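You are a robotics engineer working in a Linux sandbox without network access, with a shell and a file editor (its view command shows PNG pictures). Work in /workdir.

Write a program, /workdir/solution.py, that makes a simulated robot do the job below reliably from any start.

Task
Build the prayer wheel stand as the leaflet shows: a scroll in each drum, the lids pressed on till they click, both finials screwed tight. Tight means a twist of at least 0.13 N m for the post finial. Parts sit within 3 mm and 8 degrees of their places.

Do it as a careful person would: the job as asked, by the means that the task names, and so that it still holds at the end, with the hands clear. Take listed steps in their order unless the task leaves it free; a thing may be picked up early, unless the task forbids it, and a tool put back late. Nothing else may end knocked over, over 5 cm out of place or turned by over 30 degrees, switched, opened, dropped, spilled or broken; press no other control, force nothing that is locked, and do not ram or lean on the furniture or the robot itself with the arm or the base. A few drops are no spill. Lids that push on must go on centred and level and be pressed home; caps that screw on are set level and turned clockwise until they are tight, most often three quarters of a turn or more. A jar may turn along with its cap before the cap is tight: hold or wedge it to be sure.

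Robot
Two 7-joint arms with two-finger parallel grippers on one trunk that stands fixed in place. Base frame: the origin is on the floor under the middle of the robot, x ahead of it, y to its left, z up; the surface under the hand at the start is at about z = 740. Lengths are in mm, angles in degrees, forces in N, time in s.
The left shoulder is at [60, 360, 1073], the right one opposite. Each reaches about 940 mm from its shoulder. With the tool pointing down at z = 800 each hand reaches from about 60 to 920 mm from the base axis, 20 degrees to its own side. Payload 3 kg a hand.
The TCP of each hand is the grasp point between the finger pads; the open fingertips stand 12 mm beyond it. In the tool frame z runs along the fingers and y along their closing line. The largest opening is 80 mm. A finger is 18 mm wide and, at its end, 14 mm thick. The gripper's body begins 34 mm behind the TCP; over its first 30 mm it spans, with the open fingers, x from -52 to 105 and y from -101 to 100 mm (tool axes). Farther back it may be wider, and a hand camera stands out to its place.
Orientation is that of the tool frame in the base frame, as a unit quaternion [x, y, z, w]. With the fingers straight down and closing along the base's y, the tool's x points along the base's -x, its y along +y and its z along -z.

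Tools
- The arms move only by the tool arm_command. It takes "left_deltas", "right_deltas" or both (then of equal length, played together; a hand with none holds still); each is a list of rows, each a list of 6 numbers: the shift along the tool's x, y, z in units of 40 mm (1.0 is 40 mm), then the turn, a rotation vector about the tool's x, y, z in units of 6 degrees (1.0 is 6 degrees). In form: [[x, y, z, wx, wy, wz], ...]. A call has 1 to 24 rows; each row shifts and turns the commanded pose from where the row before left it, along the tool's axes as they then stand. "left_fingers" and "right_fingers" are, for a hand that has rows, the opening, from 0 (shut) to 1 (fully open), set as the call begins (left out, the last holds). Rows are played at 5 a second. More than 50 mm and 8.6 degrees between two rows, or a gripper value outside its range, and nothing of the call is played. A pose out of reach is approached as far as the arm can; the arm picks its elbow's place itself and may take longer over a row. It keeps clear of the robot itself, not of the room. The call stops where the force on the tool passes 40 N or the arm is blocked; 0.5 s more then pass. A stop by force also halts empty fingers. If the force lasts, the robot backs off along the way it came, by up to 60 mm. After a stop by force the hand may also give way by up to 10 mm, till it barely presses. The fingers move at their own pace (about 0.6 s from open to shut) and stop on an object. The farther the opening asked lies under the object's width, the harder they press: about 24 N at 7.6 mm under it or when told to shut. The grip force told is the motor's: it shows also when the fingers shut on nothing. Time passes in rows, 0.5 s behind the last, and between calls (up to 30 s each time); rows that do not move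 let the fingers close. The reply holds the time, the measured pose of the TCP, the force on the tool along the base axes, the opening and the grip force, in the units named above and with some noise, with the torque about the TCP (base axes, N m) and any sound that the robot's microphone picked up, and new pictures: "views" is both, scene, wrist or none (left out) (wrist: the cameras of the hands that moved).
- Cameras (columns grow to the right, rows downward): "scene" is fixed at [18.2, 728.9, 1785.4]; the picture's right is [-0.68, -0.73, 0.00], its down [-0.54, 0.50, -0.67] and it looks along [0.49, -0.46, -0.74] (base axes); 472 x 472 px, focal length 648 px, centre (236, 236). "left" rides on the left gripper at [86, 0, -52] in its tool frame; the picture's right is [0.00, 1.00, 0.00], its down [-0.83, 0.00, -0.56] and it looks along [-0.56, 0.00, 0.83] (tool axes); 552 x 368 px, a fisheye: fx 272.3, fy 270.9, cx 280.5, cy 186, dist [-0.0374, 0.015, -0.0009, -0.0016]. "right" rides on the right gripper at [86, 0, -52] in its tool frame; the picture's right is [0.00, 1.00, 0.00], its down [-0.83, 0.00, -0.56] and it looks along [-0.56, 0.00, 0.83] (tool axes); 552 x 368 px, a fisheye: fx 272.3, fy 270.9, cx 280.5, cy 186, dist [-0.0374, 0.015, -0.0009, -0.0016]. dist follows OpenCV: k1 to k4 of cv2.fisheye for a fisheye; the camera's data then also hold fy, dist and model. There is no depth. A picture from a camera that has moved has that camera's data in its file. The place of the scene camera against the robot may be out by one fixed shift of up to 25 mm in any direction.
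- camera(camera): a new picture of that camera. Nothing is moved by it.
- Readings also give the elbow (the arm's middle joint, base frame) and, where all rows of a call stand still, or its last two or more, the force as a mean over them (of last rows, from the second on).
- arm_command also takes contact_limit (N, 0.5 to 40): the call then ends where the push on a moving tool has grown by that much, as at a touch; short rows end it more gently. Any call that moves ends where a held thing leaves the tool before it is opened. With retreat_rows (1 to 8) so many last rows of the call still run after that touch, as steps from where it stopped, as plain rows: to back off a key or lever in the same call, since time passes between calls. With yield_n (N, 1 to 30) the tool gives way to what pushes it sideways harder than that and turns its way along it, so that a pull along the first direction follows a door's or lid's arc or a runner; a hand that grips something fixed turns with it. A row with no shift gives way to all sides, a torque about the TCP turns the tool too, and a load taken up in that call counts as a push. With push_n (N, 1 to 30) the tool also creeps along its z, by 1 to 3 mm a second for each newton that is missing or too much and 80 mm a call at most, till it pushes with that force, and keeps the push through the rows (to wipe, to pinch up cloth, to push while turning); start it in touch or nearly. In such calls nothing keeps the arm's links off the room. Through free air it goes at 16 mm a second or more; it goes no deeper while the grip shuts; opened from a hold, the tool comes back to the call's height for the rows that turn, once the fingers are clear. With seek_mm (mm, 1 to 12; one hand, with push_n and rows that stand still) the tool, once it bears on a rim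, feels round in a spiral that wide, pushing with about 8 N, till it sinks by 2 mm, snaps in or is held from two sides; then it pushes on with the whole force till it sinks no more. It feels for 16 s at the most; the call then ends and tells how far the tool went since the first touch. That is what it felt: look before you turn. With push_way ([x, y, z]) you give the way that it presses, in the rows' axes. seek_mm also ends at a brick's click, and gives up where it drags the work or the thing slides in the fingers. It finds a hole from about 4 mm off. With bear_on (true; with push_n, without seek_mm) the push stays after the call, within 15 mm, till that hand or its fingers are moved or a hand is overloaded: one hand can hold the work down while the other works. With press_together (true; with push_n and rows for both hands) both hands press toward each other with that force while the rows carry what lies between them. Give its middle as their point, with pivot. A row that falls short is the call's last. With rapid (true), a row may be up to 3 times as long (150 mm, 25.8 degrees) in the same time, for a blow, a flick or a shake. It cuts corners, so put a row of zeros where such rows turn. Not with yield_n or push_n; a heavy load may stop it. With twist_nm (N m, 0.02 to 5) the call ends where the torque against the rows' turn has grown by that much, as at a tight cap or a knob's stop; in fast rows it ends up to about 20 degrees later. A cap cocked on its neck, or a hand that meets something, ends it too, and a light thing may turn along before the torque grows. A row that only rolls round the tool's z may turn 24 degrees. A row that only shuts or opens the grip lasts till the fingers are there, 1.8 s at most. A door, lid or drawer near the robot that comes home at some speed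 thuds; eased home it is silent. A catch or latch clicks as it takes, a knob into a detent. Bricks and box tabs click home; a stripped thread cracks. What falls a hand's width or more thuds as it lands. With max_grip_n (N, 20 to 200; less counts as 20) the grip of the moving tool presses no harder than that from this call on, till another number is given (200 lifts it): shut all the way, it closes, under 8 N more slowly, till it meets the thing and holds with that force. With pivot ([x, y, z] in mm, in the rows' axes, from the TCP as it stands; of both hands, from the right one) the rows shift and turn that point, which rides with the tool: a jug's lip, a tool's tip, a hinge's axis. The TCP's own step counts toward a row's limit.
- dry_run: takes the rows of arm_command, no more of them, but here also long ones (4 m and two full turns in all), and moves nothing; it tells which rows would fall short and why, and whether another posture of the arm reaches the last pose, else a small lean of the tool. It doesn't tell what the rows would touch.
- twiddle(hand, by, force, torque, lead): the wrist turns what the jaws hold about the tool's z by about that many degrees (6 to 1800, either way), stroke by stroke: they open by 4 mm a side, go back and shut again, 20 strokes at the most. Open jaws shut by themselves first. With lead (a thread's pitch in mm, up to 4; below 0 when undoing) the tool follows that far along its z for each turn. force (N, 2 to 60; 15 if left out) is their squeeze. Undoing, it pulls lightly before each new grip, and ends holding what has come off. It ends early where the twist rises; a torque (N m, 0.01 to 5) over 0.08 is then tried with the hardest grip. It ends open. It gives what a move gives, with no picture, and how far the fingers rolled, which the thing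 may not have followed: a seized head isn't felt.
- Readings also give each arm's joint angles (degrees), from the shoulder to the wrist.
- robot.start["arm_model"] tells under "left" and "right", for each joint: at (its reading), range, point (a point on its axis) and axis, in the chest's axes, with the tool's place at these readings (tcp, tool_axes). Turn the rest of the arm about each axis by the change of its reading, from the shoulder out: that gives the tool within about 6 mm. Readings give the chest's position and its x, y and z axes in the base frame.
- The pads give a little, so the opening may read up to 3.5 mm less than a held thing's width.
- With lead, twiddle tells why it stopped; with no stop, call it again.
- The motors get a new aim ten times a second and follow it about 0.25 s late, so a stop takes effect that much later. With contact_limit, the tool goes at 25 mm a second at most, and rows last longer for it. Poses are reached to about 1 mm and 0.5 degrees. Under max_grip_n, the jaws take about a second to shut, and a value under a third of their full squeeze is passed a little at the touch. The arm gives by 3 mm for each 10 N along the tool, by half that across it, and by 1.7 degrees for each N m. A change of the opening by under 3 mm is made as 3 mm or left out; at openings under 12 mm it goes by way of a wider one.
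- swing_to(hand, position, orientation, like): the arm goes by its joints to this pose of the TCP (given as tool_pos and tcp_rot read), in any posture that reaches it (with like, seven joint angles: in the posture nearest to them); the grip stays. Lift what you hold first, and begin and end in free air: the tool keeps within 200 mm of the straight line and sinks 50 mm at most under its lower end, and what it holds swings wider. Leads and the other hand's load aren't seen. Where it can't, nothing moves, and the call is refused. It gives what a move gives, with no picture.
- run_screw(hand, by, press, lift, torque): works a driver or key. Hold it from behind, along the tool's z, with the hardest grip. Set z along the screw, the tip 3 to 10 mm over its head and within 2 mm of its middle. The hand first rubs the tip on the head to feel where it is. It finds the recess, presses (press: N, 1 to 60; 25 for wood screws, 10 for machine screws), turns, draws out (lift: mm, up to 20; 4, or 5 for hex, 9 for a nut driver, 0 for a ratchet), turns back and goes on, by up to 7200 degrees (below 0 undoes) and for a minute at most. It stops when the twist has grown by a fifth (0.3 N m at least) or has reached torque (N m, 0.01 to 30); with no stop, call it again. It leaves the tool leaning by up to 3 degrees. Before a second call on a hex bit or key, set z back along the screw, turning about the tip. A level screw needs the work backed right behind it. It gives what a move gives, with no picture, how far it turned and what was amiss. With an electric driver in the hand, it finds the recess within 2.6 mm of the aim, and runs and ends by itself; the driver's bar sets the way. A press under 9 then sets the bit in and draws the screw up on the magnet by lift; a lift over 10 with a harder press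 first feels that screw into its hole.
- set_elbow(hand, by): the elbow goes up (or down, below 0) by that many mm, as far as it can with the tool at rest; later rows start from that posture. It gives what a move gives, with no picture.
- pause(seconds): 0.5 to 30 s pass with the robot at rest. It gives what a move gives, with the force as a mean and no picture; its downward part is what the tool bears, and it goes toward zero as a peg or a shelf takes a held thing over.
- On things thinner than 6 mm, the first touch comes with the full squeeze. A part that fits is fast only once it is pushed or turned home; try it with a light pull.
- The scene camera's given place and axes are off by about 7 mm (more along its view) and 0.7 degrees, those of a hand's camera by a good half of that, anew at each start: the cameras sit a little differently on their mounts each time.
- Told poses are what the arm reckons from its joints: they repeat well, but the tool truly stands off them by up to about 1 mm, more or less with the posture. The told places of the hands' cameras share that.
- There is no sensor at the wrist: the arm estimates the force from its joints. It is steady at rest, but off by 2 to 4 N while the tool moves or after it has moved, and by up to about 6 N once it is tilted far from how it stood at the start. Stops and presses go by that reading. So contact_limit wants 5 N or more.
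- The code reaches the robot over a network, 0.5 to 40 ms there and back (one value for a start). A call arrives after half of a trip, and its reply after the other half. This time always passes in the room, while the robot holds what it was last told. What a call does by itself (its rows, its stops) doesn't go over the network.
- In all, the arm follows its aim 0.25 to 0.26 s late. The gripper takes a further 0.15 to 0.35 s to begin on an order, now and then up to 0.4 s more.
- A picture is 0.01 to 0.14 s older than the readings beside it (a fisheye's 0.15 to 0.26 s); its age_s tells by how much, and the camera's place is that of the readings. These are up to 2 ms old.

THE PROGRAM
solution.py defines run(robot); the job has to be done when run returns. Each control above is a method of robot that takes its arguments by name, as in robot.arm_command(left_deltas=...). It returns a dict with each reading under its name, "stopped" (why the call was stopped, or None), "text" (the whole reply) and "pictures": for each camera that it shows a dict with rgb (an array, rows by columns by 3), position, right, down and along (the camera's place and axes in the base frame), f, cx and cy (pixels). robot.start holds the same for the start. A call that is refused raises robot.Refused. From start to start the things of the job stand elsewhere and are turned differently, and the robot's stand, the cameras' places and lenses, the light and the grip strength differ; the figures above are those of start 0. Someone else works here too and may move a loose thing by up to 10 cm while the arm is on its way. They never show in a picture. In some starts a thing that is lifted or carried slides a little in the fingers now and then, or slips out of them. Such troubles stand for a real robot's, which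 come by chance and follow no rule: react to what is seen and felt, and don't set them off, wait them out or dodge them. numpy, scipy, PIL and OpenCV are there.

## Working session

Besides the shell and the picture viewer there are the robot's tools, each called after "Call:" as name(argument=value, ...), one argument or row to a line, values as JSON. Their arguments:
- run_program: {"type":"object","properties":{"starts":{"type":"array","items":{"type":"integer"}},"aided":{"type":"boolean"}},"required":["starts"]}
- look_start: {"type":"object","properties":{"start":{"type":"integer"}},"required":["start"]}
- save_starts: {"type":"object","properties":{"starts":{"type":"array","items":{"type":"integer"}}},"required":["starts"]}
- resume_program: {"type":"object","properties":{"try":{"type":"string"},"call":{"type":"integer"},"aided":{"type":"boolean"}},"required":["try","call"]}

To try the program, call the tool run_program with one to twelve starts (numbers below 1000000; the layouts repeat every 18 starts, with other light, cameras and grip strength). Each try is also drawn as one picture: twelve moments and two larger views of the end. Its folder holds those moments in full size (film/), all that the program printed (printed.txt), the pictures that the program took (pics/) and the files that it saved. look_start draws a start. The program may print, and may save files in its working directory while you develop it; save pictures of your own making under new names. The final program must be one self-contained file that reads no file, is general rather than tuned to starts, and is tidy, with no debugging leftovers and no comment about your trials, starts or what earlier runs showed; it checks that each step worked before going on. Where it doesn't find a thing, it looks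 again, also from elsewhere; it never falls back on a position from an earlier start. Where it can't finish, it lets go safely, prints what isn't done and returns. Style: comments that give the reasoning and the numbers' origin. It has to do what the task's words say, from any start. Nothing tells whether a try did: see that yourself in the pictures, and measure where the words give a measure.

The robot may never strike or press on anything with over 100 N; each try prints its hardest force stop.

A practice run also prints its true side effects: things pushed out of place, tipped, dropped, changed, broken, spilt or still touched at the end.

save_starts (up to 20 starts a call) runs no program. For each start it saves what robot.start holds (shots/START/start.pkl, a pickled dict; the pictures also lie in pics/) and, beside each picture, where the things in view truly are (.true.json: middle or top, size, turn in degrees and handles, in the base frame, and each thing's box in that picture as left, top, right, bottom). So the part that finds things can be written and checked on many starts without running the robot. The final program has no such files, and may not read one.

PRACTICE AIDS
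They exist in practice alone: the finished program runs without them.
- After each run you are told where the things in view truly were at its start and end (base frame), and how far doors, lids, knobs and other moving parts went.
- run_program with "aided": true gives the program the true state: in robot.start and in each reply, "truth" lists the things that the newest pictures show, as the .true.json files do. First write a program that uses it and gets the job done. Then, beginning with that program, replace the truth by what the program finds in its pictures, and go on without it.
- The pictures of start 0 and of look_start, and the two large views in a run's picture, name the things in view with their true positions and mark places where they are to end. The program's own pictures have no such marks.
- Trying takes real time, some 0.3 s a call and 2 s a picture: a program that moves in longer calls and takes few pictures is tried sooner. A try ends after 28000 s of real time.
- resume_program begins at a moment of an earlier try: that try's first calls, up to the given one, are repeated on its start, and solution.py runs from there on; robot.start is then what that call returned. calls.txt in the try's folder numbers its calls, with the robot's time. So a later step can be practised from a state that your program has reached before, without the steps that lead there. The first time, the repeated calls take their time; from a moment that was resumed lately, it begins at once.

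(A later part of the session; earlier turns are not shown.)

View /workdir/dev/m.png

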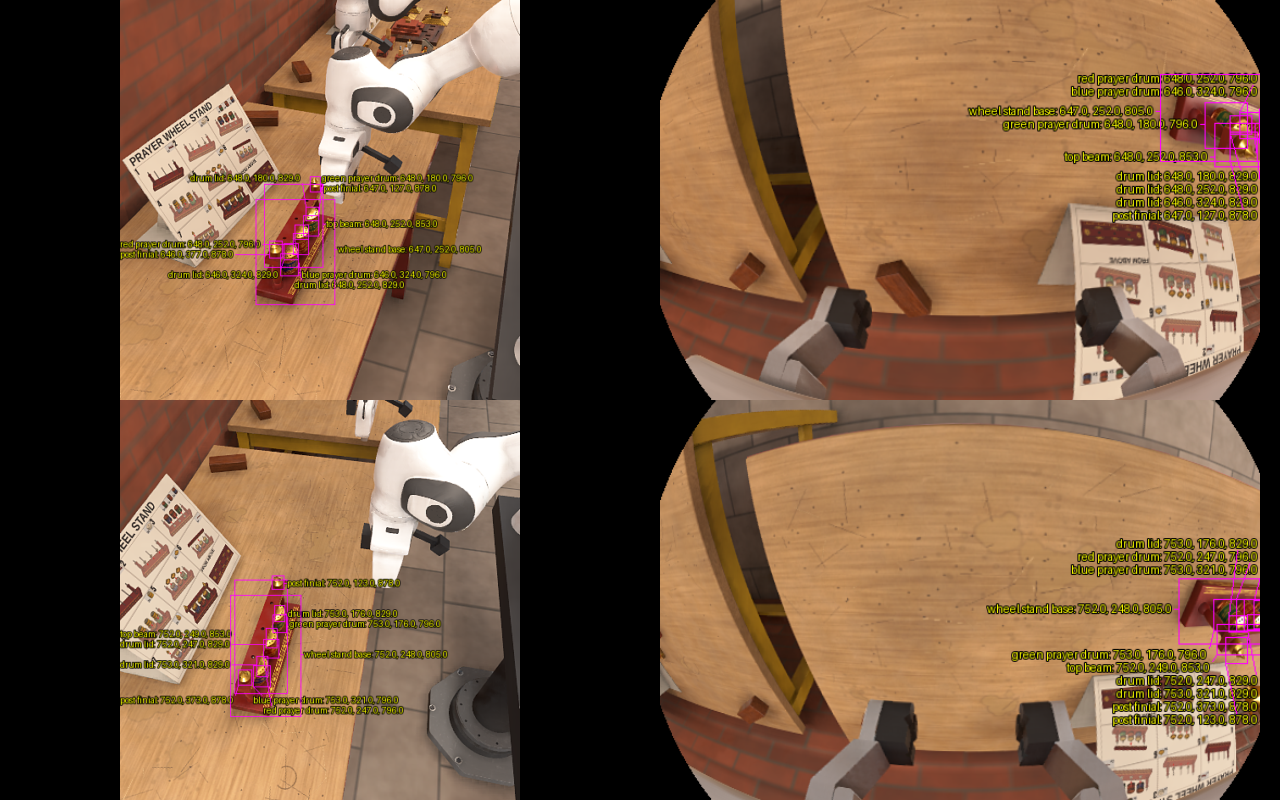

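Call:
run_program(
  starts=[125,126,127,128,129,130],
)

```text
start 125: the program ran to its end; ended at 1254 s after 501 calls; force stops 0; side effects: none; picture: runs/039_start125/film.png
truly, at the start (base frame, mm): shell bearing ring middle [685.0, -282.0, 744.0], turned -97.0 degrees; blue prayer drum middle [730.0, 352.0, 765.0], turned 16.0 degrees; mantra scroll middle [815.0, 142.0, 760.0], turned -13.0 degrees; shell bearing ring middle [507.0, -313.0, 744.0], turned 34.0 degrees; red prayer drum middle [532.0, 466.0, 765.0], turned 62.0 degrees; mantra scroll middle [657.0, 429.0, 760.0], turned 172.0 degrees; shell bearing ring middle [760.0, -286.0, 744.0], turned -160.0 degrees; green prayer drum middle [540.0, 364.0, 765.0], turned 77.0 degrees; mantra scroll middle [759.0, 516.0, 760.0], turned 43.0 degrees; top beam middle [593.0, -78.0, 747.0], turned 83.0 degrees; drum lid middle [827.0, -142.0, 753.0], turned 115.0 degrees; drum lid middle [712.0, -113.0, 753.0], turned 31.0 degrees; drum lid middle [512.0, -124.0, 753.0], turned 178.0 degrees; post finial middle [619.0, -315.0, 753.0], turned 114.0 degrees; post finial middle [667.0, -183.0, 753.0], turned 176.0 degrees; wheel stand base middle [700.0, 100.0, 805.0], turned -90.0 degrees
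truly, at the end (base frame, mm): blue prayer drum middle [700.0, 170.0, 796.0], turned -36.0 degrees; red prayer drum middle [698.0, 99.0, 796.0], turned -4.0 degrees; green prayer drum middle [697.0, 26.0, 796.0], turned 26.0 degrees; top beam middle [698.0, 99.0, 853.0], turned 90.0 degrees; drum lid middle [697.0, 26.0, 829.0], turned 94.0 degrees; drum lid middle [698.0, 99.0, 829.0], turned 65.0 degrees; drum lid middle [700.0, 170.0, 829.0], turned 171.0 degrees; post finial middle [699.0, 223.0, 878.0], turned 131.0 degrees; post finial middle [696.0, -27.0, 878.0], turned -156.0 degrees; wheel stand base middle [698.0, 98.0, 805.0], turned -91.0 degrees
Mounted the ring.
Mounted the ring.
Mounted the ring.
Mounted the blue drum.
Mounted the red drum.
Mounted the green drum.
Mounted the scroll.
Mounted the scroll.
Mounted the scroll.
Mounted the lid.
Mounted the lid.
Mounted the lid.
Mounted the beam.
Mounted the finial.
Trouble with the finial: the left hand does not get there.
Mounted the finial.
The stand is built.

start 126: the program ran to its end; ended at 1122 s after 417 calls; force stops 0; side effects: none; picture: runs/039_start126/film.png
truly, at the start (base frame, mm): shell bearing ring middle [627.0, -77.0, 744.0], turned 99.0 degrees; blue prayer drum middle [709.0, 390.0, 765.0], turned 55.0 degrees; mantra scroll middle [545.0, 516.0, 760.0], turned 3.0 degrees; shell bearing ring middle [710.0, -243.0, 744.0], turned 15.0 degrees; red prayer drum middle [598.0, 441.0, 765.0], turned 6.0 degrees; mantra scroll middle [511.0, 401.0, 760.0], turned -148.0 degrees; shell bearing ring middle [624.0, -29.0, 744.0], turned -44.0 degrees; green prayer drum middle [697.0, 509.0, 765.0], turned 130.0 degrees; mantra scroll middle [818.0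, 416.0, 760.0], turned 158.0 degrees; top beam middle [597.0, 211.0, 747.0], turned -98.0 degrees; drum lid middle [802.0, 124.0, 753.0], turned 165.0 degrees; drum lid middle [635.0, -243.0, 753.0], turned 95.0 degrees; drum lid middle [625.0, -162.0, 753.0], turned 113.0 degrees; post finial middle [520.0, 211.0, 753.0], turned -18.0 degrees; post finial middle [703.0, -91.0, 753.0], turned 137.0 degrees; wheel stand base middle [700.0, 150.0, 805.0], turned -90.0 degrees
truly, at the end (base frame, mm): blue prayer drum middle [702.0, 223.0, 796.0], turned 2.0 degrees; red prayer drum middle [701.0, 150.0, 796.0], turned -54.0 degrees; green prayer drum middle [701.0, 79.0, 796.0], turned 65.0 degrees; top beam middle [701.0, 151.0, 853.0], turned 90.0 degrees; drum lid middle [701.0, 150.0, 829.0], turned -85.0 degrees; drum lid middle [701.0, 79.0, 829.0], turned 134.0 degrees; drum lid middle [702.0, 223.0, 829.0], turned -118.0 degrees; post finial middle [702.0, 276.0, 878.0], turned 144.0 degrees; post finial middle [699.0, 26.0, 878.0], turned -77.0 degrees; wheel stand base middle [700.0, 151.0, 805.0], turned -91.0 degrees; leaflet middle [994.0, 229.0, 873.0], turned -82.0 degrees
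Mounted the ring.
Mounted the ring.
Mounted the ring.
Mounted the blue drum.
Mounted the red drum.
Mounted the green drum.
Mounted the scroll.
Mounted the scroll.
Mounted the scroll.
Mounted the lid.
Mounted the lid.
Mounted the lid.
Mounted the beam.
Mounted the finial.
Mounted the finial.
The stand is built.

start 127: the program ran to its end; ended at 1188 s after 458 calls; force stops 0; side effects: none; picture: runs/039_start127/film.png
truly, at the start (base frame, mm): shell bearing ring middle [781.0, 358.0, 744.0], turned -9.0 degrees; blue prayer drum middle [551.0, 554.0, 765.0], turned 93.0 degrees; mantra scroll middle [837.0, 485.0, 760.0], turned 58.0 degrees; shell bearing ring middle [805.0, 135.0, 744.0], turned 143.0 degrees; red prayer drum middle [707.0, 620.0, 765.0], turned 154.0 degrees; mantra scroll middle [541.0, 462.0, 760.0], turned 25.0 degrees; shell bearing ring middle [752.0, -76.0, 744.0], turned -15.0 degrees; green prayer drum middle [702.0, 507.0, 765.0], turned 49.0 degrees; mantra scroll middle [881.0, 577.0, 760.0], turned 56.0 degrees; top beam middle [600.0, 223.0, 747.0], turned -88.0 degrees; drum lid middle [678.0, 11.0, 753.0], turned 10.0 degrees; drum lid middle [799.0, 17.0, 753.0], turned 171.0 degrees; drum lid middle [641.0, -168.0, 753.0], turned 64.0 degrees; post finial middle [548.0, -20.0, 753.0], turned 25.0 degrees; post finial middle [753.0, -186.0, 753.0], turned -80.0 degrees; wheel stand base middle [700.0, 250.0, 805.0], turned -90.0 degrees
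truly, at the end (base frame, mm): blue prayer drum middle [702.0, 322.0, 796.0], turned 21.0 degrees; red prayer drum middle [701.0, 249.0, 796.0], turned 84.0 degrees; green prayer drum middle [701.0, 178.0, 796.0], turned -16.0 degrees; top beam middle [701.0, 249.0, 853.0], turned -90.0 degrees; drum lid middle [702.0, 322.0, 829.0], turned -13.0 degrees; drum lid middle [701.0, 178.0, 829.0], turned -128.0 degrees; drum lid middle [701.0, 249.0, 829.0], turned 55.0 degrees; post finial middle [701.0, 375.0, 878.0], turned -112.0 degrees; post finial middle [699.0, 125.0, 878.0], turned 152.0 degrees; wheel stand base middle [700.0, 250.0, 805.0], turned -91.0 degrees
Mounted the ring.
Mounted the ring.
Mounted the ring.
Mounted the blue drum.
Mounted the red drum.
Mounted the green drum.
Mounted the scroll.
Mounted the scroll.
Mounted the scroll.
Mounted the lid.
Mounted the lid.
Mounted the lid.
Mounted the beam.
Mounted the finial.
Mounted the finial.
The stand is built.

start 128: the program ran to its end; ended at 1171 s after 467 calls; force stops 0; side effects: none; picture: runs/039_start128/film.png
truly, at the start (base frame, mm): shell bearing ring middle [574.0, 143.0, 744.0], turned -73.0 degrees; blue prayer drum middle [753.0, 536.0, 765.0], turned -167.0 degrees; mantra scroll middle [764.0, 334.0, 760.0], turned -162.0 degrees; shell bearing ring middle [666.0, 16.0, 744.0], turned 159.0 degrees; red prayer drum middle [641.0, 566.0, 765.0], turned 91.0 degrees; mantra scroll middle [455.0, 311.0, 760.0], turned -34.0 degrees; shell bearing ring middle [686.0, -129.0, 744.0], turned 96.0 degrees; green prayer drum middle [477.0, 493.0, 765.0], turned -57.0 degrees; mantra scroll middle [585.0, 440.0, 760.0], turned -85.0 degrees; top beam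 middle [520.0, 250.0, 747.0], turned -90.0 degrees; drum lid middle [489.0, 32.0, 753.0], turned -70.0 degrees; drum lid middle [599.0, 39.0, 753.0], turned -73.0 degrees; drum lid middle [797.0, -89.0, 753.0], turned 66.0 degrees; post finial middle [715.0, 6.0, 753.0], turned 77.0 degrees; post finial middle [566.0, -57.0, 753.0], turned 33.0 degrees; wheel stand base middle [650.0, 250.0, 805.0], turned -90.0 degrees
truly, at the end (base frame, mm): blue prayer drum middle [650.0, 320.0, 796.0], turned 128.0 degrees; red prayer drum middle [650.0, 248.0, 796.0], turned 13.0 degrees; green prayer drum middle [650.0, 176.0, 796.0], turned -131.0 degrees; top beam middle [648.0, 248.0, 853.0], turned -90.0 degrees; drum lid middle [650.0, 248.0, 829.0], turned -85.0 degrees; drum lid middle [650.0, 320.0, 829.0], turned -94.0 degrees; drum lid middle [650.0, 176.0, 829.0], turned -95.0 degrees; post finial middle [650.0, 373.0, 878.0], turned -137.0 degrees; post finial middle [648.0, 123.0, 878.0], turned -111.0 degrees; wheel stand base middle [649.0, 248.0, 805.0], turned -90.0 degrees; leaflet middle [922.0, 318.0, 873.0], turned -96.0 degrees
Mounted the ring.
Mounted the ring.
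Mounted the ring.
Mounted the blue drum.
Mounted the red drum.
Mounted the green drum.
Mounted the scroll.
Mounted the scroll.
Mounted the scroll.
Mounted the lid.
Mounted the lid.
Mounted the lid.
Trouble with the beam: the left hand was stopped: stopped in row 5 (left hand): the held thing left the tool; the commanded pose is now the measured one.
Mounted the beam.
Mounted the finial.
Mounted the finial.
The stand is built.

start 129: the program ran to its end; ended at 1310 s after 518 calls; force stops 0; side effects: none; picture: runs/039_start129/film.png
truly, at the start (base frame, mm): shell bearing ring middle [639.0, -231.0, 744.0], turned -177.0 degrees; blue prayer drum middle [632.0, 384.0, 765.0], turned -177.0 degrees; mantra scroll middle [722.0, 277.0, 760.0], turned -83.0 degrees; shell bearing ring middle [837.0, -196.0, 744.0], turned 124.0 degrees; red prayer drum middle [594.0, 492.0, 765.0], turned -180.0 degrees; mantra scroll middle [446.0, 275.0, 760.0], turned -7.0 degrees; shell bearing ring middle [571.0, -227.0, 744.0], turned 42.0 degrees; green prayer drum middle [527.0, 304.0, 765.0], turned 45.0 degrees; mantra scroll middle [822.0, 448.0, 760.0], turned -137.0 degrees; top beam middle [528.0, 29.0, 747.0], turned -104.0 degrees; drum lid middle [538.0, -350.0, 753.0], turned -137.0 degrees; drum lid middle [473.0, -250.0, 753.0], turned 173.0 degrees; drum lid middle [686.0, -377.0, 753.0], turned 154.0 degrees; post finial middle [753.0, 3.0, 753.0], turned 126.0 degrees; post finial middle [623.0, -178.0, 753.0], turned -17.0 degrees; wheel stand base middle [650.0, 50.0, 805.0], turned -90.0 degrees
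truly, at the end (base frame, mm): blue prayer drum middle [647.0, 122.0, 796.0], turned 133.0 degrees; red prayer drum middle [648.0, 50.0, 796.0], turned 115.0 degrees; green prayer drum middle [648.0, -22.0, 796.0], turned -10.0 degrees; top beam middle [647.0, 50.0, 853.0], turned -90.0 degrees; drum lid middle [648.0, -22.0, 829.0], turned -106.0 degrees; drum lid middle [647.0, 122.0, 829.0], turned 178.0 degrees; drum lid middle [648.0, 50.0, 829.0], turned -157.0 degrees; post finial middle [647.0, 175.0, 878.0], turned -107.0 degrees; post finial middle [647.0, -75.0, 878.0], turned -57.0 degrees; wheel stand base middle [647.0, 50.0, 805.0], turned -90.0 degrees; leaflet middle [928.0, 107.0, 873.0], turned -98.0 degrees
Mounted the ring.
Mounted the ring.
Mounted the ring.
Mounted the blue drum.
Mounted the red drum.
Mounted the green drum.
Trouble with the scroll: the left hand was stopped: stopped in row 5 (left hand): the held thing left the tool; the commanded pose is now the measured one.
Mounted the scroll.
Mounted the scroll.
Mounted the scroll.
Mounted the lid.
Mounted the lid.
Mounted the lid.
Mounted the beam.
Mounted the finial.
Mounted the finial.
The stand is built.

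start 130: the program ran to its end; ended at 1622 s after 653 calls; force stops 0; side effects: none; picture: runs/039_start130/film.png
truly, at the start (base frame, mm): shell bearing ring middle [831.0, 225.0, 744.0], turned 177.0 degrees; blue prayer drum middle [676.0, 499.0, 765.0], turned -171.0 degrees; mantra scroll middle [604.0, 604.0, 760.0], turned -132.0 degrees; shell bearing ring middle [840.0, -25.0, 744.0], turned 112.0 degrees; red prayer drum middle [799.0, 532.0, 765.0], turned -129.0 degrees; mantra scroll middle [762.0, 634.0, 760.0], turned 56.0 degrees; shell bearing ring middle [828.0, -126.0, 744.0], turned -93.0 degrees; green prayer drum middle [559.0, 373.0, 765.0], turned 96.0 degrees; mantra scroll middle [826.0, 434.0, 760.0], turned -177.0 degrees; top beam middle [634.0, 218.0, 747.0], turned -92.0 degrees; drum lid middle [550.0, 204.0, 753.0], turned -175.0 degrees; drum lid middle [699.0, -39.0, 753.0], turned -73.0 degrees; drum lid middle [652.0, -152.0, 753.0], turned 124.0 degrees; post finial middle [557.0, 62.0, 753.0], turned -70.0 degrees; post finial middle [790.0, -187.0, 753.0], turned -33.0 degrees; wheel stand base middle [750.0, 200.0, 805.0], turned -90.0 degrees
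truly, at the end (base frame, mm): blue prayer drum middle [751.0, 272.0, 796.0], turned 125.0 degrees; red prayer drum middle [751.0, 199.0, 796.0], turned 112.0 degrees; green prayer drum middle [751.0, 127.0, 796.0], turned 45.0 degrees; top beam middle [751.0, 200.0, 853.0], turned 90.0 degrees; drum lid middle [751.0, 272.0, 829.0], turned 156.0 degrees; drum lid middle [751.0, 127.0, 829.0], turned -94.0 degrees; drum lid middle [752.0, 199.0, 829.0], turned -110.0 degrees; post finial middle [750.0, 324.0, 878.0], turned 129.0 degrees; post finial middle [750.0, 74.0, 878.0], turned 171.0 degrees; wheel stand base middle [750.0, 199.0, 805.0], turned -90.0 degrees
Mounted the ring.
Mounted the ring.
Mounted the ring.
Mounted the blue drum.
Trouble with the red drum: the left hand was stopped: stopped in row 4 (left hand): the held thing left the tool; the commanded pose is now the measured one.
Mounted the red drum.
Mounted the green drum.
Trouble with the scroll: the left hand was stopped: stopped in row 5 (left hand): the held thing left the tool; the commanded pose is now the measured one.
Mounted the scroll.
Mounted the scroll.
Mounted the scroll.
Mounted the lid.
Mounted the lid.
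Mounted the lid.
Mounted the beam.
Mounted the finial.
Mounted the finial.
The stand is built.
```

```bash
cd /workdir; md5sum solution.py
```

```text
e81f0c3e858922ef3a597d69ee2d34e9  solution.py
```

Call:
run_program(
  starts=[131,132,134,135,136,137],
)

```text
start 131: the program ran to its end; ended at 1070 s after 406 calls; force stops 0; side effects: none; picture: runs/040_start131/film.png
truly, at the start (base frame, mm): shell bearing ring middle [599.0, 47.0, 744.0], turned -139.0 degrees; blue prayer drum middle [560.0, 537.0, 765.0], turned 78.0 degrees; mantra scroll middle [780.0, 496.0, 760.0], turned 33.0 degrees; shell bearing ring middle [574.0, -89.0, 744.0], turned 9.0 degrees; red prayer drum middle [646.0, 610.0, 765.0], turned 131.0 degrees; mantra scroll middle [694.0, 503.0, 760.0], turned -33.0 degrees; shell bearing ring middle [818.0, -80.0, 744.0], turned -172.0 degrees; green prayer drum middle [759.0, 215.0, 765.0], turned -107.0 degrees; mantra scroll middle [577.0, 705.0, 760.0], turned -88.0 degrees; top beam middle [482.0, 263.0, 747.0], turned -79.0 degrees; drum lid middle [498.0, 54.0, 753.0], turned 140.0 degrees; drum lid middle [667.0, -76.0, 753.0], turned 165.0 degrees; drum lid middle [709.0, -182.0, 753.0], turned 119.0 degrees; post finial middle [604.0, -160.0, 753.0], turned 91.0 degrees; post finial middle [677.0, 50.0, 753.0], turned -142.0 degrees; wheel stand base middle [650.0, 250.0, 805.0], turned -90.0 degrees
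truly, at the end (base frame, mm): blue prayer drum middle [649.0, 322.0, 796.0], turned 6.0 degrees; red prayer drum middle [649.0, 249.0, 796.0], turned 56.0 degrees; green prayer drum middle [649.0, 177.0, 796.0], turned -52.0 degrees; top beam middle [648.0, 250.0, 853.0], turned -90.0 degrees; drum lid middle [649.0, 322.0, 829.0], turned 121.0 degrees; drum lid middle [649.0, 249.0, 829.0], turned 157.0 degrees; drum lid middle [649.0, 177.0, 829.0], turned 112.0 degrees; post finial middle [649.0, 374.0, 878.0], turned -142.0 degrees; post finial middle [648.0, 124.0, 878.0], turned 157.0 degrees; wheel stand base middle [648.0, 249.0, 805.0], turned -90.0 degrees; leaflet middle [928.0, 200.0, 873.0], turned -94.0 degrees
Mounted the ring.
Mounted the ring.
Mounted the ring.
Mounted the blue drum.
Mounted the red drum.
Mounted the green drum.
Mounted the scroll.
Mounted the scroll.
Mounted the scroll.
Mounted the lid.
Mounted the lid.
Mounted the lid.
Mounted the beam.
Mounted the finial.
Mounted the finial.
The stand is built.

start 132: the program ran to its end; ended at 1088 s after 414 calls; force stops 0; side effects: none; picture: runs/040_start132/film.png
truly, at the start (base frame, mm): shell bearing ring middle [514.0, -128.0, 744.0], turned -84.0 degrees; blue prayer drum middle [686.0, 534.0, 765.0], turned 80.0 degrees; mantra scroll middle [726.0, 374.0, 760.0], turned 137.0 degrees; shell bearing ring middle [487.0, -214.0, 744.0], turned 57.0 degrees; red prayer drum middle [619.0, 373.0, 765.0], turned -165.0 degrees; mantra scroll middle [447.0, 322.0, 760.0], turned 140.0 degrees; shell bearing ring middle [572.0, 144.0, 744.0], turned -119.0 degrees; green prayer drum middle [756.0, 270.0, 765.0], turned -87.0 degrees; mantra scroll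 middle [541.0, 454.0, 760.0], turned 179.0 degrees; top beam middle [513.0, 180.0, 747.0], turned -92.0 degrees; drum lid middle [854.0, -228.0, 753.0], turned -148.0 degrees; drum lid middle [760.0, 45.0, 753.0], turned -145.0 degrees; drum lid middle [732.0, -55.0, 753.0], turned 137.0 degrees; post finial middle [598.0, -265.0, 753.0], turned 65.0 degrees; post finial middle [526.0, -39.0, 753.0], turned -112.0 degrees; wheel stand base middle [650.0, 150.0, 805.0], turned -90.0 degrees
truly, at the end (base frame, mm): blue prayer drum middle [651.0, 222.0, 796.0], turned 16.0 degrees; red prayer drum middle [651.0, 150.0, 796.0], turned 143.0 degrees; green prayer drum middle [652.0, 78.0, 796.0], turned -49.0 degrees; top beam middle [651.0, 151.0, 853.0], turned -89.0 degrees; drum lid middle [652.0, 78.0, 829.0], turned -87.0 degrees; drum lid middle [651.0, 222.0, 829.0], turned 95.0 degrees; drum lid middle [651.0, 150.0, 829.0], turned -156.0 degrees; post finial middle [650.0, 275.0, 878.0], turned -130.0 degrees; post finial middle [652.0, 25.0, 878.0], turned 137.0 degrees; wheel stand base middle [651.0, 150.0, 805.0], turned -89.0 degrees; leaflet middle [925.0, 77.0, 873.0], turned -93.0 degrees
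Mounted the ring.
Mounted the ring.
Mounted the ring.
Mounted the blue drum.
Mounted the red drum.
Mounted the green drum.
Mounted the scroll.
Mounted the scroll.
Mounted the scroll.
Mounted the lid.
Mounted the lid.
Mounted the lid.
Mounted the beam.
Mounted the finial.
Mounted the finial.
The stand is built.

start 134: the program ran to its end; ended at 1164 s after 443 calls; force stops 0; side effects: none; picture: runs/040_start134/film.png
truly, at the start (base frame, mm): shell bearing ring middle [738.0, -61.0, 744.0], turned -19.0 degrees; blue prayer drum middle [603.0, 316.0, 765.0], turned -93.0 degrees; mantra scroll middle [825.0, 224.0, 760.0], turned 48.0 degrees; shell bearing ring middle [720.0, -13.0, 744.0], turned -43.0 degrees; red prayer drum middle [592.0, 672.0, 765.0], turned 91.0 degrees; mantra scroll middle [738.0, 516.0, 760.0], turned 150.0 degrees; shell bearing ring middle [668.0, 0.0, 744.0], turned 129.0 degrees; green prayer drum middle [585.0, 520.0, 765.0], turned -18.0 degrees; mantra scroll middle [907.0, 594.0, 760.0], turned 9.0 degrees; top beam middle [510.0, 262.0, 747.0], turned -87.0 degrees; drum lid middle [600.0, 178.0, 753.0], turned -174.0 degrees; drum lid middle [558.0, -80.0, 753.0], turned 94.0 degrees; drum lid middle [720.0, -195.0, 753.0], turned -145.0 degrees; post finial middle [788.0, -23.0, 753.0], turned -83.0 degrees; post finial middle [687.0, -101.0, 753.0], turned -63.0 degrees; wheel stand base middle [700.0, 200.0, 805.0], turned -90.0 degrees
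truly, at the end (base frame, mm): blue prayer drum middle [697.0, 276.0, 796.0], turned -139.0 degrees; red prayer drum middle [697.0, 204.0, 796.0], turned 12.0 degrees; green prayer drum middle [697.0, 132.0, 796.0], turned -84.0 degrees; top beam middle [696.0, 205.0, 853.0], turned -90.0 degrees; drum lid middle [697.0, 204.0, 829.0], turned 113.0 degrees; drum lid middle [697.0, 276.0, 829.0], turned 82.0 degrees; drum lid middle [697.0, 132.0, 829.0], turned -23.0 degrees; post finial middle [696.0, 329.0, 878.0], turned 130.0 degrees; post finial middle [696.0, 79.0, 878.0], turned -85.0 degrees; wheel stand base middle [696.0, 204.0, 805.0], turned -90.0 degrees
Mounted the ring.
Mounted the ring.
Mounted the ring.
Mounted the blue drum.
Mounted the red drum.
Mounted the green drum.
Mounted the scroll.
Mounted the scroll.
Mounted the scroll.
Mounted the lid.
Mounted the lid.
Mounted the lid.
Mounted the beam.
Mounted the finial.
Mounted the finial.
The stand is built.

start 135: the program ran to its end; ended at 1251 s after 477 calls; force stops 0; side effects: none; picture: runs/040_start135/film.png
truly, at the start (base frame, mm): shell bearing ring middle [780.0, -146.0, 744.0], turned 98.0 degrees; blue prayer drum middle [477.0, 572.0, 765.0], turned 12.0 degrees; mantra scroll middle [641.0, 474.0, 760.0], turned 34.0 degrees; shell bearing ring middle [747.0, 86.0, 744.0], turned -97.0 degrees; red prayer drum middle [785.0, 636.0, 765.0], turned -89.0 degrees; mantra scroll middle [679.0, 553.0, 760.0], turned -49.0 degrees; shell bearing ring middle [835.0, -86.0, 744.0], turned -27.0 degrees; green prayer drum middle [740.0, 200.0, 765.0], turned 94.0 degrees; mantra scroll middle [665.0, 718.0, 760.0], turned 27.0 degrees; top beam middle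 [512.0, 234.0, 747.0], turned -71.0 degrees; drum lid middle [534.0, 12.0, 753.0], turned 116.0 degrees; drum lid middle [450.0, -11.0, 753.0], turned -85.0 degrees; drum lid middle [729.0, 20.0, 753.0], turned 103.0 degrees; post finial middle [634.0, 17.0, 753.0], turned 180.0 degrees; post finial middle [502.0, -160.0, 753.0], turned -148.0 degrees; wheel stand base middle [650.0, 250.0, 805.0], turned -90.0 degrees
truly, at the end (base frame, mm): blue prayer drum middle [646.0, 320.0, 796.0], turned -65.0 degrees; red prayer drum middle [641.0, 248.0, 796.0], turned -28.0 degrees; green prayer drum middle [637.0, 176.0, 796.0], turned 150.0 degrees; top beam middle [640.0, 249.0, 853.0], turned -93.0 degrees; drum lid middle [646.0, 320.0, 829.0], turned 108.0 degrees; drum lid middle [637.0, 176.0, 829.0], turned -93.0 degrees; drum lid middle [641.0, 248.0, 829.0], turned 44.0 degrees; post finial middle [632.0, 123.0, 878.0], turned -173.0 degrees; post finial middle [648.0, 373.0, 878.0], turned -141.0 degrees; wheel stand base middle [640.0, 248.0, 805.0], turned -94.0 degrees
Mounted the ring.
Mounted the ring.
Mounted the ring.
Mounted the blue drum.
Mounted the red drum.
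Mounted the green drum.
Mounted the scroll.
Mounted the scroll.
Mounted the scroll.
Mounted the lid.
Mounted the lid.
Mounted the lid.
Mounted the beam.
Mounted the finial.
Mounted the finial.
The stand is built.

start 136: the program ran to its end; ended at 1274 s after 492 calls; force stops 0; side effects: none; picture: runs/040_start136/film.png
truly, at the start (base frame, mm): shell bearing ring middle [564.0, 14.0, 744.0], turned 178.0 degrees; blue prayer drum middle [794.0, 473.0, 765.0], turned 48.0 degrees; mantra scroll middle [698.0, 482.0, 760.0], turned 85.0 degrees; shell bearing ring middle [683.0, -342.0, 744.0], turned -88.0 degrees; red prayer drum middle [634.0, 564.0, 765.0], turned -78.0 degrees; mantra scroll middle [757.0, 139.0, 760.0], turned -107.0 degrees; shell bearing ring middle [790.0, -283.0, 744.0], turned -12.0 degrees; green prayer drum middle [492.0, 19.0, 765.0], turned -163.0 degrees; mantra scroll middle [528.0, 482.0, 760.0], turned 151.0 degrees; top beam middle [550.0, 223.0, 747.0], turned -93.0 degrees; drum lid middle [580.0, -155.0, 753.0], turned 10.0 degrees; drum lid middle [557.0, -243.0, 753.0], turned -37.0 degrees; drum lid middle [665.0, -452.0, 753.0], turned -88.0 degrees; post finial middle [523.0, -329.0, 753.0], turned -173.0 degrees; post finial middle [459.0, -315.0, 753.0], turned -109.0 degrees; wheel stand base middle [650.0, 50.0, 805.0], turned -90.0 degrees
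truly, at the end (base frame, mm): blue prayer drum middle [651.0, 122.0, 796.0], turned -12.0 degrees; red prayer drum middle [652.0, 49.0, 796.0], turned -146.0 degrees; green prayer drum middle [652.0, -23.0, 796.0], turned -172.0 degrees; top beam middle [652.0, 51.0, 853.0], turned -89.0 degrees; drum lid middle [652.0, 49.0, 829.0], turned 8.0 degrees; drum lid middle [651.0, 122.0, 829.0], turned 114.0 degrees; drum lid middle [652.0, -23.0, 829.0], turned -22.0 degrees; post finial middle [653.0, -75.0, 878.0], turned -59.0 degrees; post finial middle [649.0, 175.0, 878.0], turned 150.0 degrees; wheel stand base middle [651.0, 50.0, 805.0], turned -89.0 degrees; leaflet middle [952.0, 127.0, 873.0], turned -103.0 degrees
Mounted the ring.
Mounted the ring.
Mounted the ring.
Mounted the blue drum.
Mounted the red drum.
Mounted the green drum.
Mounted the scroll.
Trouble with the scroll: the left hand was stopped: stopped in row 5 (left hand): the held thing left the tool; the commanded pose is now the measured one.
Mounted the scroll.
Mounted the scroll.
Mounted the lid.
Mounted the lid.
Mounted the lid.
Mounted the beam.
Mounted the finial.
Mounted the finial.
The stand is built.

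start 137: the program ran to its end; ended at 1096 s after 414 calls; force stops 0; side effects: none; picture: runs/040_start137/film.png
truly, at the start (base frame, mm): shell bearing ring middle [499.0, 160.0, 744.0], turned -29.0 degrees; blue prayer drum middle [533.0, 413.0, 765.0], turned -75.0 degrees; mantra scroll middle [544.0, 546.0, 760.0], turned 96.0 degrees; shell bearing ring middle [485.0, 97.0, 744.0], turned 109.0 degrees; red prayer drum middle [467.0, 318.0, 765.0], turned -47.0 degrees; mantra scroll middle [676.0, 466.0, 760.0], turned -115.0 degrees; shell bearing ring middle [562.0, 102.0, 744.0], turned -10.0 degrees; green prayer drum middle [619.0, 581.0, 765.0], turned -160.0 degrees; mantra scroll middle [780.0, 496.0, 760.0], turned 53.0 degrees; top beam middle [785.0, 302.0, 747.0], turned 105.0 degrees; drum lid middle [479.0, -49.0, 753.0], turned -118.0 degrees; drum lid middle [580.0, -127.0, 753.0], turned 119.0 degrees; drum lid middle [754.0, -104.0, 753.0], turned -141.0 degrees; post finial middle [573.0, 185.0, 753.0], turned -105.0 degrees; post finial middle [560.0, -211.0, 753.0], turned 168.0 degrees; wheel stand base middle [650.0, 200.0, 805.0], turned -90.0 degrees
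truly, at the end (base frame, mm): blue prayer drum middle [648.0, 272.0, 796.0], turned -128.0 degrees; red prayer drum middle [651.0, 200.0, 796.0], turned -91.0 degrees; green prayer drum middle [654.0, 128.0, 796.0], turned 100.0 degrees; top beam middle [651.0, 201.0, 853.0], turned 92.0 degrees; drum lid middle [651.0, 200.0, 829.0], turned -120.0 degrees; drum lid middle [648.0, 272.0, 829.0], turned 114.0 degrees; drum lid middle [654.0, 128.0, 829.0], turned -119.0 degrees; post finial middle [655.0, 76.0, 878.0], turned 123.0 degrees; post finial middle [646.0, 326.0, 878.0], turned -142.0 degrees; wheel stand base middle [651.0, 201.0, 805.0], turned -88.0 degrees; leaflet middle [955.0, 230.0, 873.0], turned -90.0 degrees
Mounted the ring.
Mounted the ring.
Mounted the ring.
Mounted the blue drum.
Mounted the red drum.
Mounted the green drum.
Mounted the scroll.
Mounted the scroll.
Mounted the scroll.
Mounted the lid.
Mounted the lid.
Mounted the lid.
Mounted the beam.
Mounted the finial.
Mounted the finial.
The stand is built.
```

```bash
cd /workdir
md5sum solution.py runs/03[89]_*/solution.py runs/040_*/solution.py | cut -c1-32 | sort | uniq -c
grep -n -E "open\(|pickle|truth|imwrite" solution.py
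echo "built: $(grep -l 'The stand is built' runs/03[89]_*/printed.txt runs/040_*/printed.txt | wc -l)"
grep -c -E "left the tool|slipped out" runs/03[89]_*/printed.txt runs/040_*/printed.txt | grep -v ":0"
grep Trouble runs/03[89]_*/printed.txt runs/040_*/printed.txt | grep -v -E "left the tool|slipped out"
grep -h UNDO runs/*/trace.txt | cut -c1-220 | head -30
python3 - <<'EOF'
import cv2,glob,numpy as np
ims=[]
for d in sorted(glob.glob('runs/03[89]_*')+glob.glob('runs/040_*'),key=lambda d:int(d.split('start')[1])):
    f=max(glob.glob(d+'/pics/*.png'),key=lambda f:int(f.split('/')[-1].split('_')[0]))
    im=cv2.resize(cv2.imread(f),(330,220),interpolation=cv2.INTER_AREA); cv2.putText(im,d.split('start')[1],(2,16),0,0.55,(255,255,255),2); ims.append(im)
cv2.imwrite('dev/m.png',np.vstack([np.hstack(ims[i:i+6]) for i in (0,6,12)]))
EOF
```

```text
     19 e81f0c3e858922ef3a597d69ee2d34e9
built: 18
runs/038_start120/printed.txt:4
runs/038_start121/printed.txt:2
runs/038_start122/printed.txt:2
runs/038_start133/printed.txt:1
runs/039_start128/printed.txt:1
runs/039_start129/printed.txt:1
runs/039_start130/printed.txt:2
runs/040_start136/printed.txt:1
runs/039_start125/printed.txt:Trouble with the finial: the left hand does not get there.
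#440  UNDO came loose at 0.19
#493  UNDO came loose at 0.19
#520  UNDO came loose at 0.15
#575  UNDO came loose at 0.15
#484  UNDO came loose at 0.17
#559  UNDO came loose at 0.21
#398  UNDO came loose at 0.17
#470  UNDO came loose at 0.17
```

View /workdir/dev/m.png

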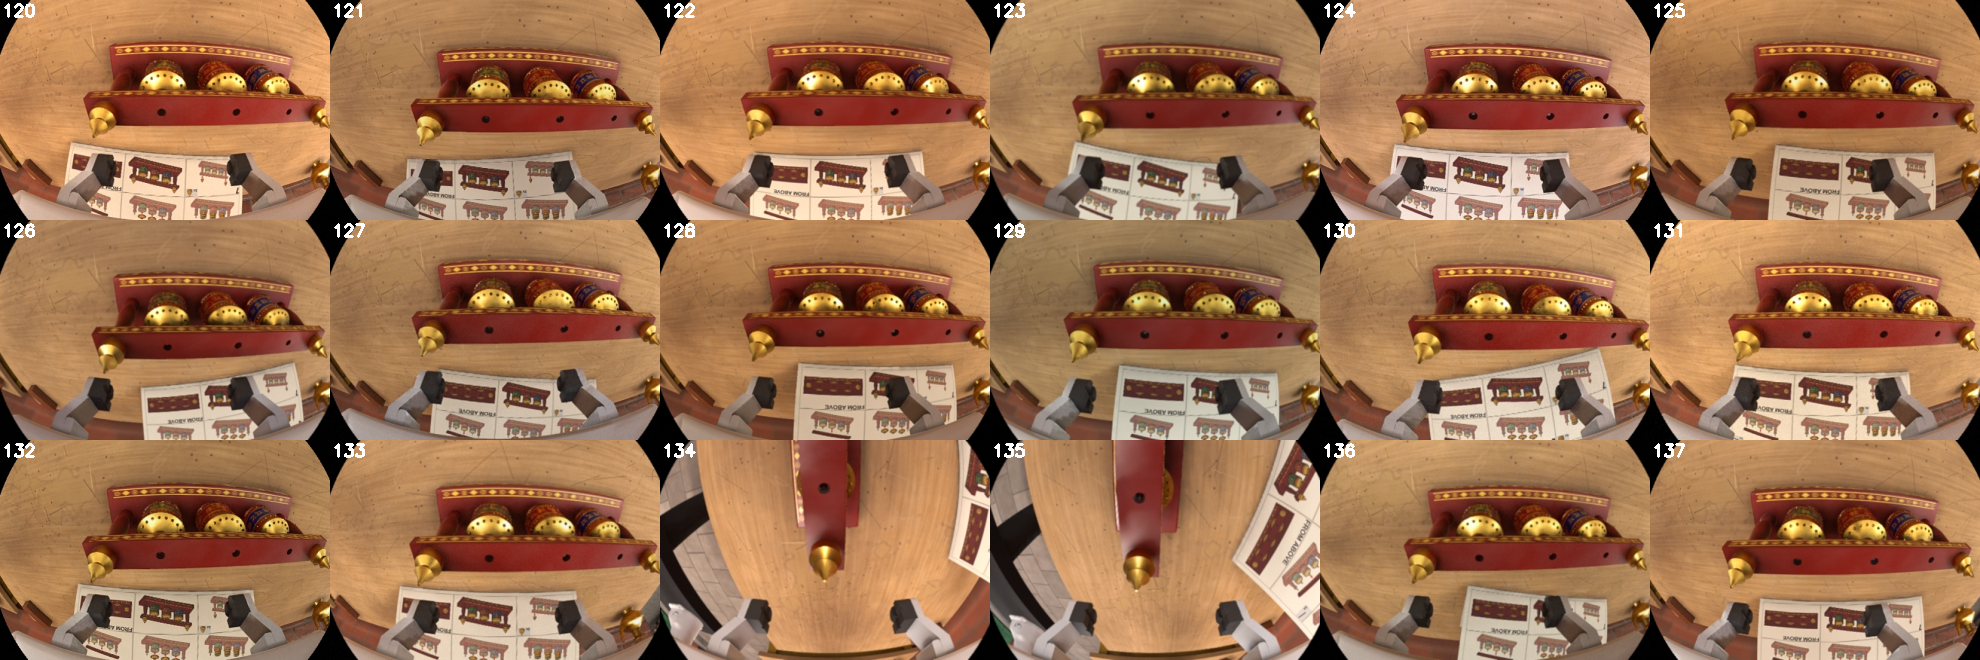

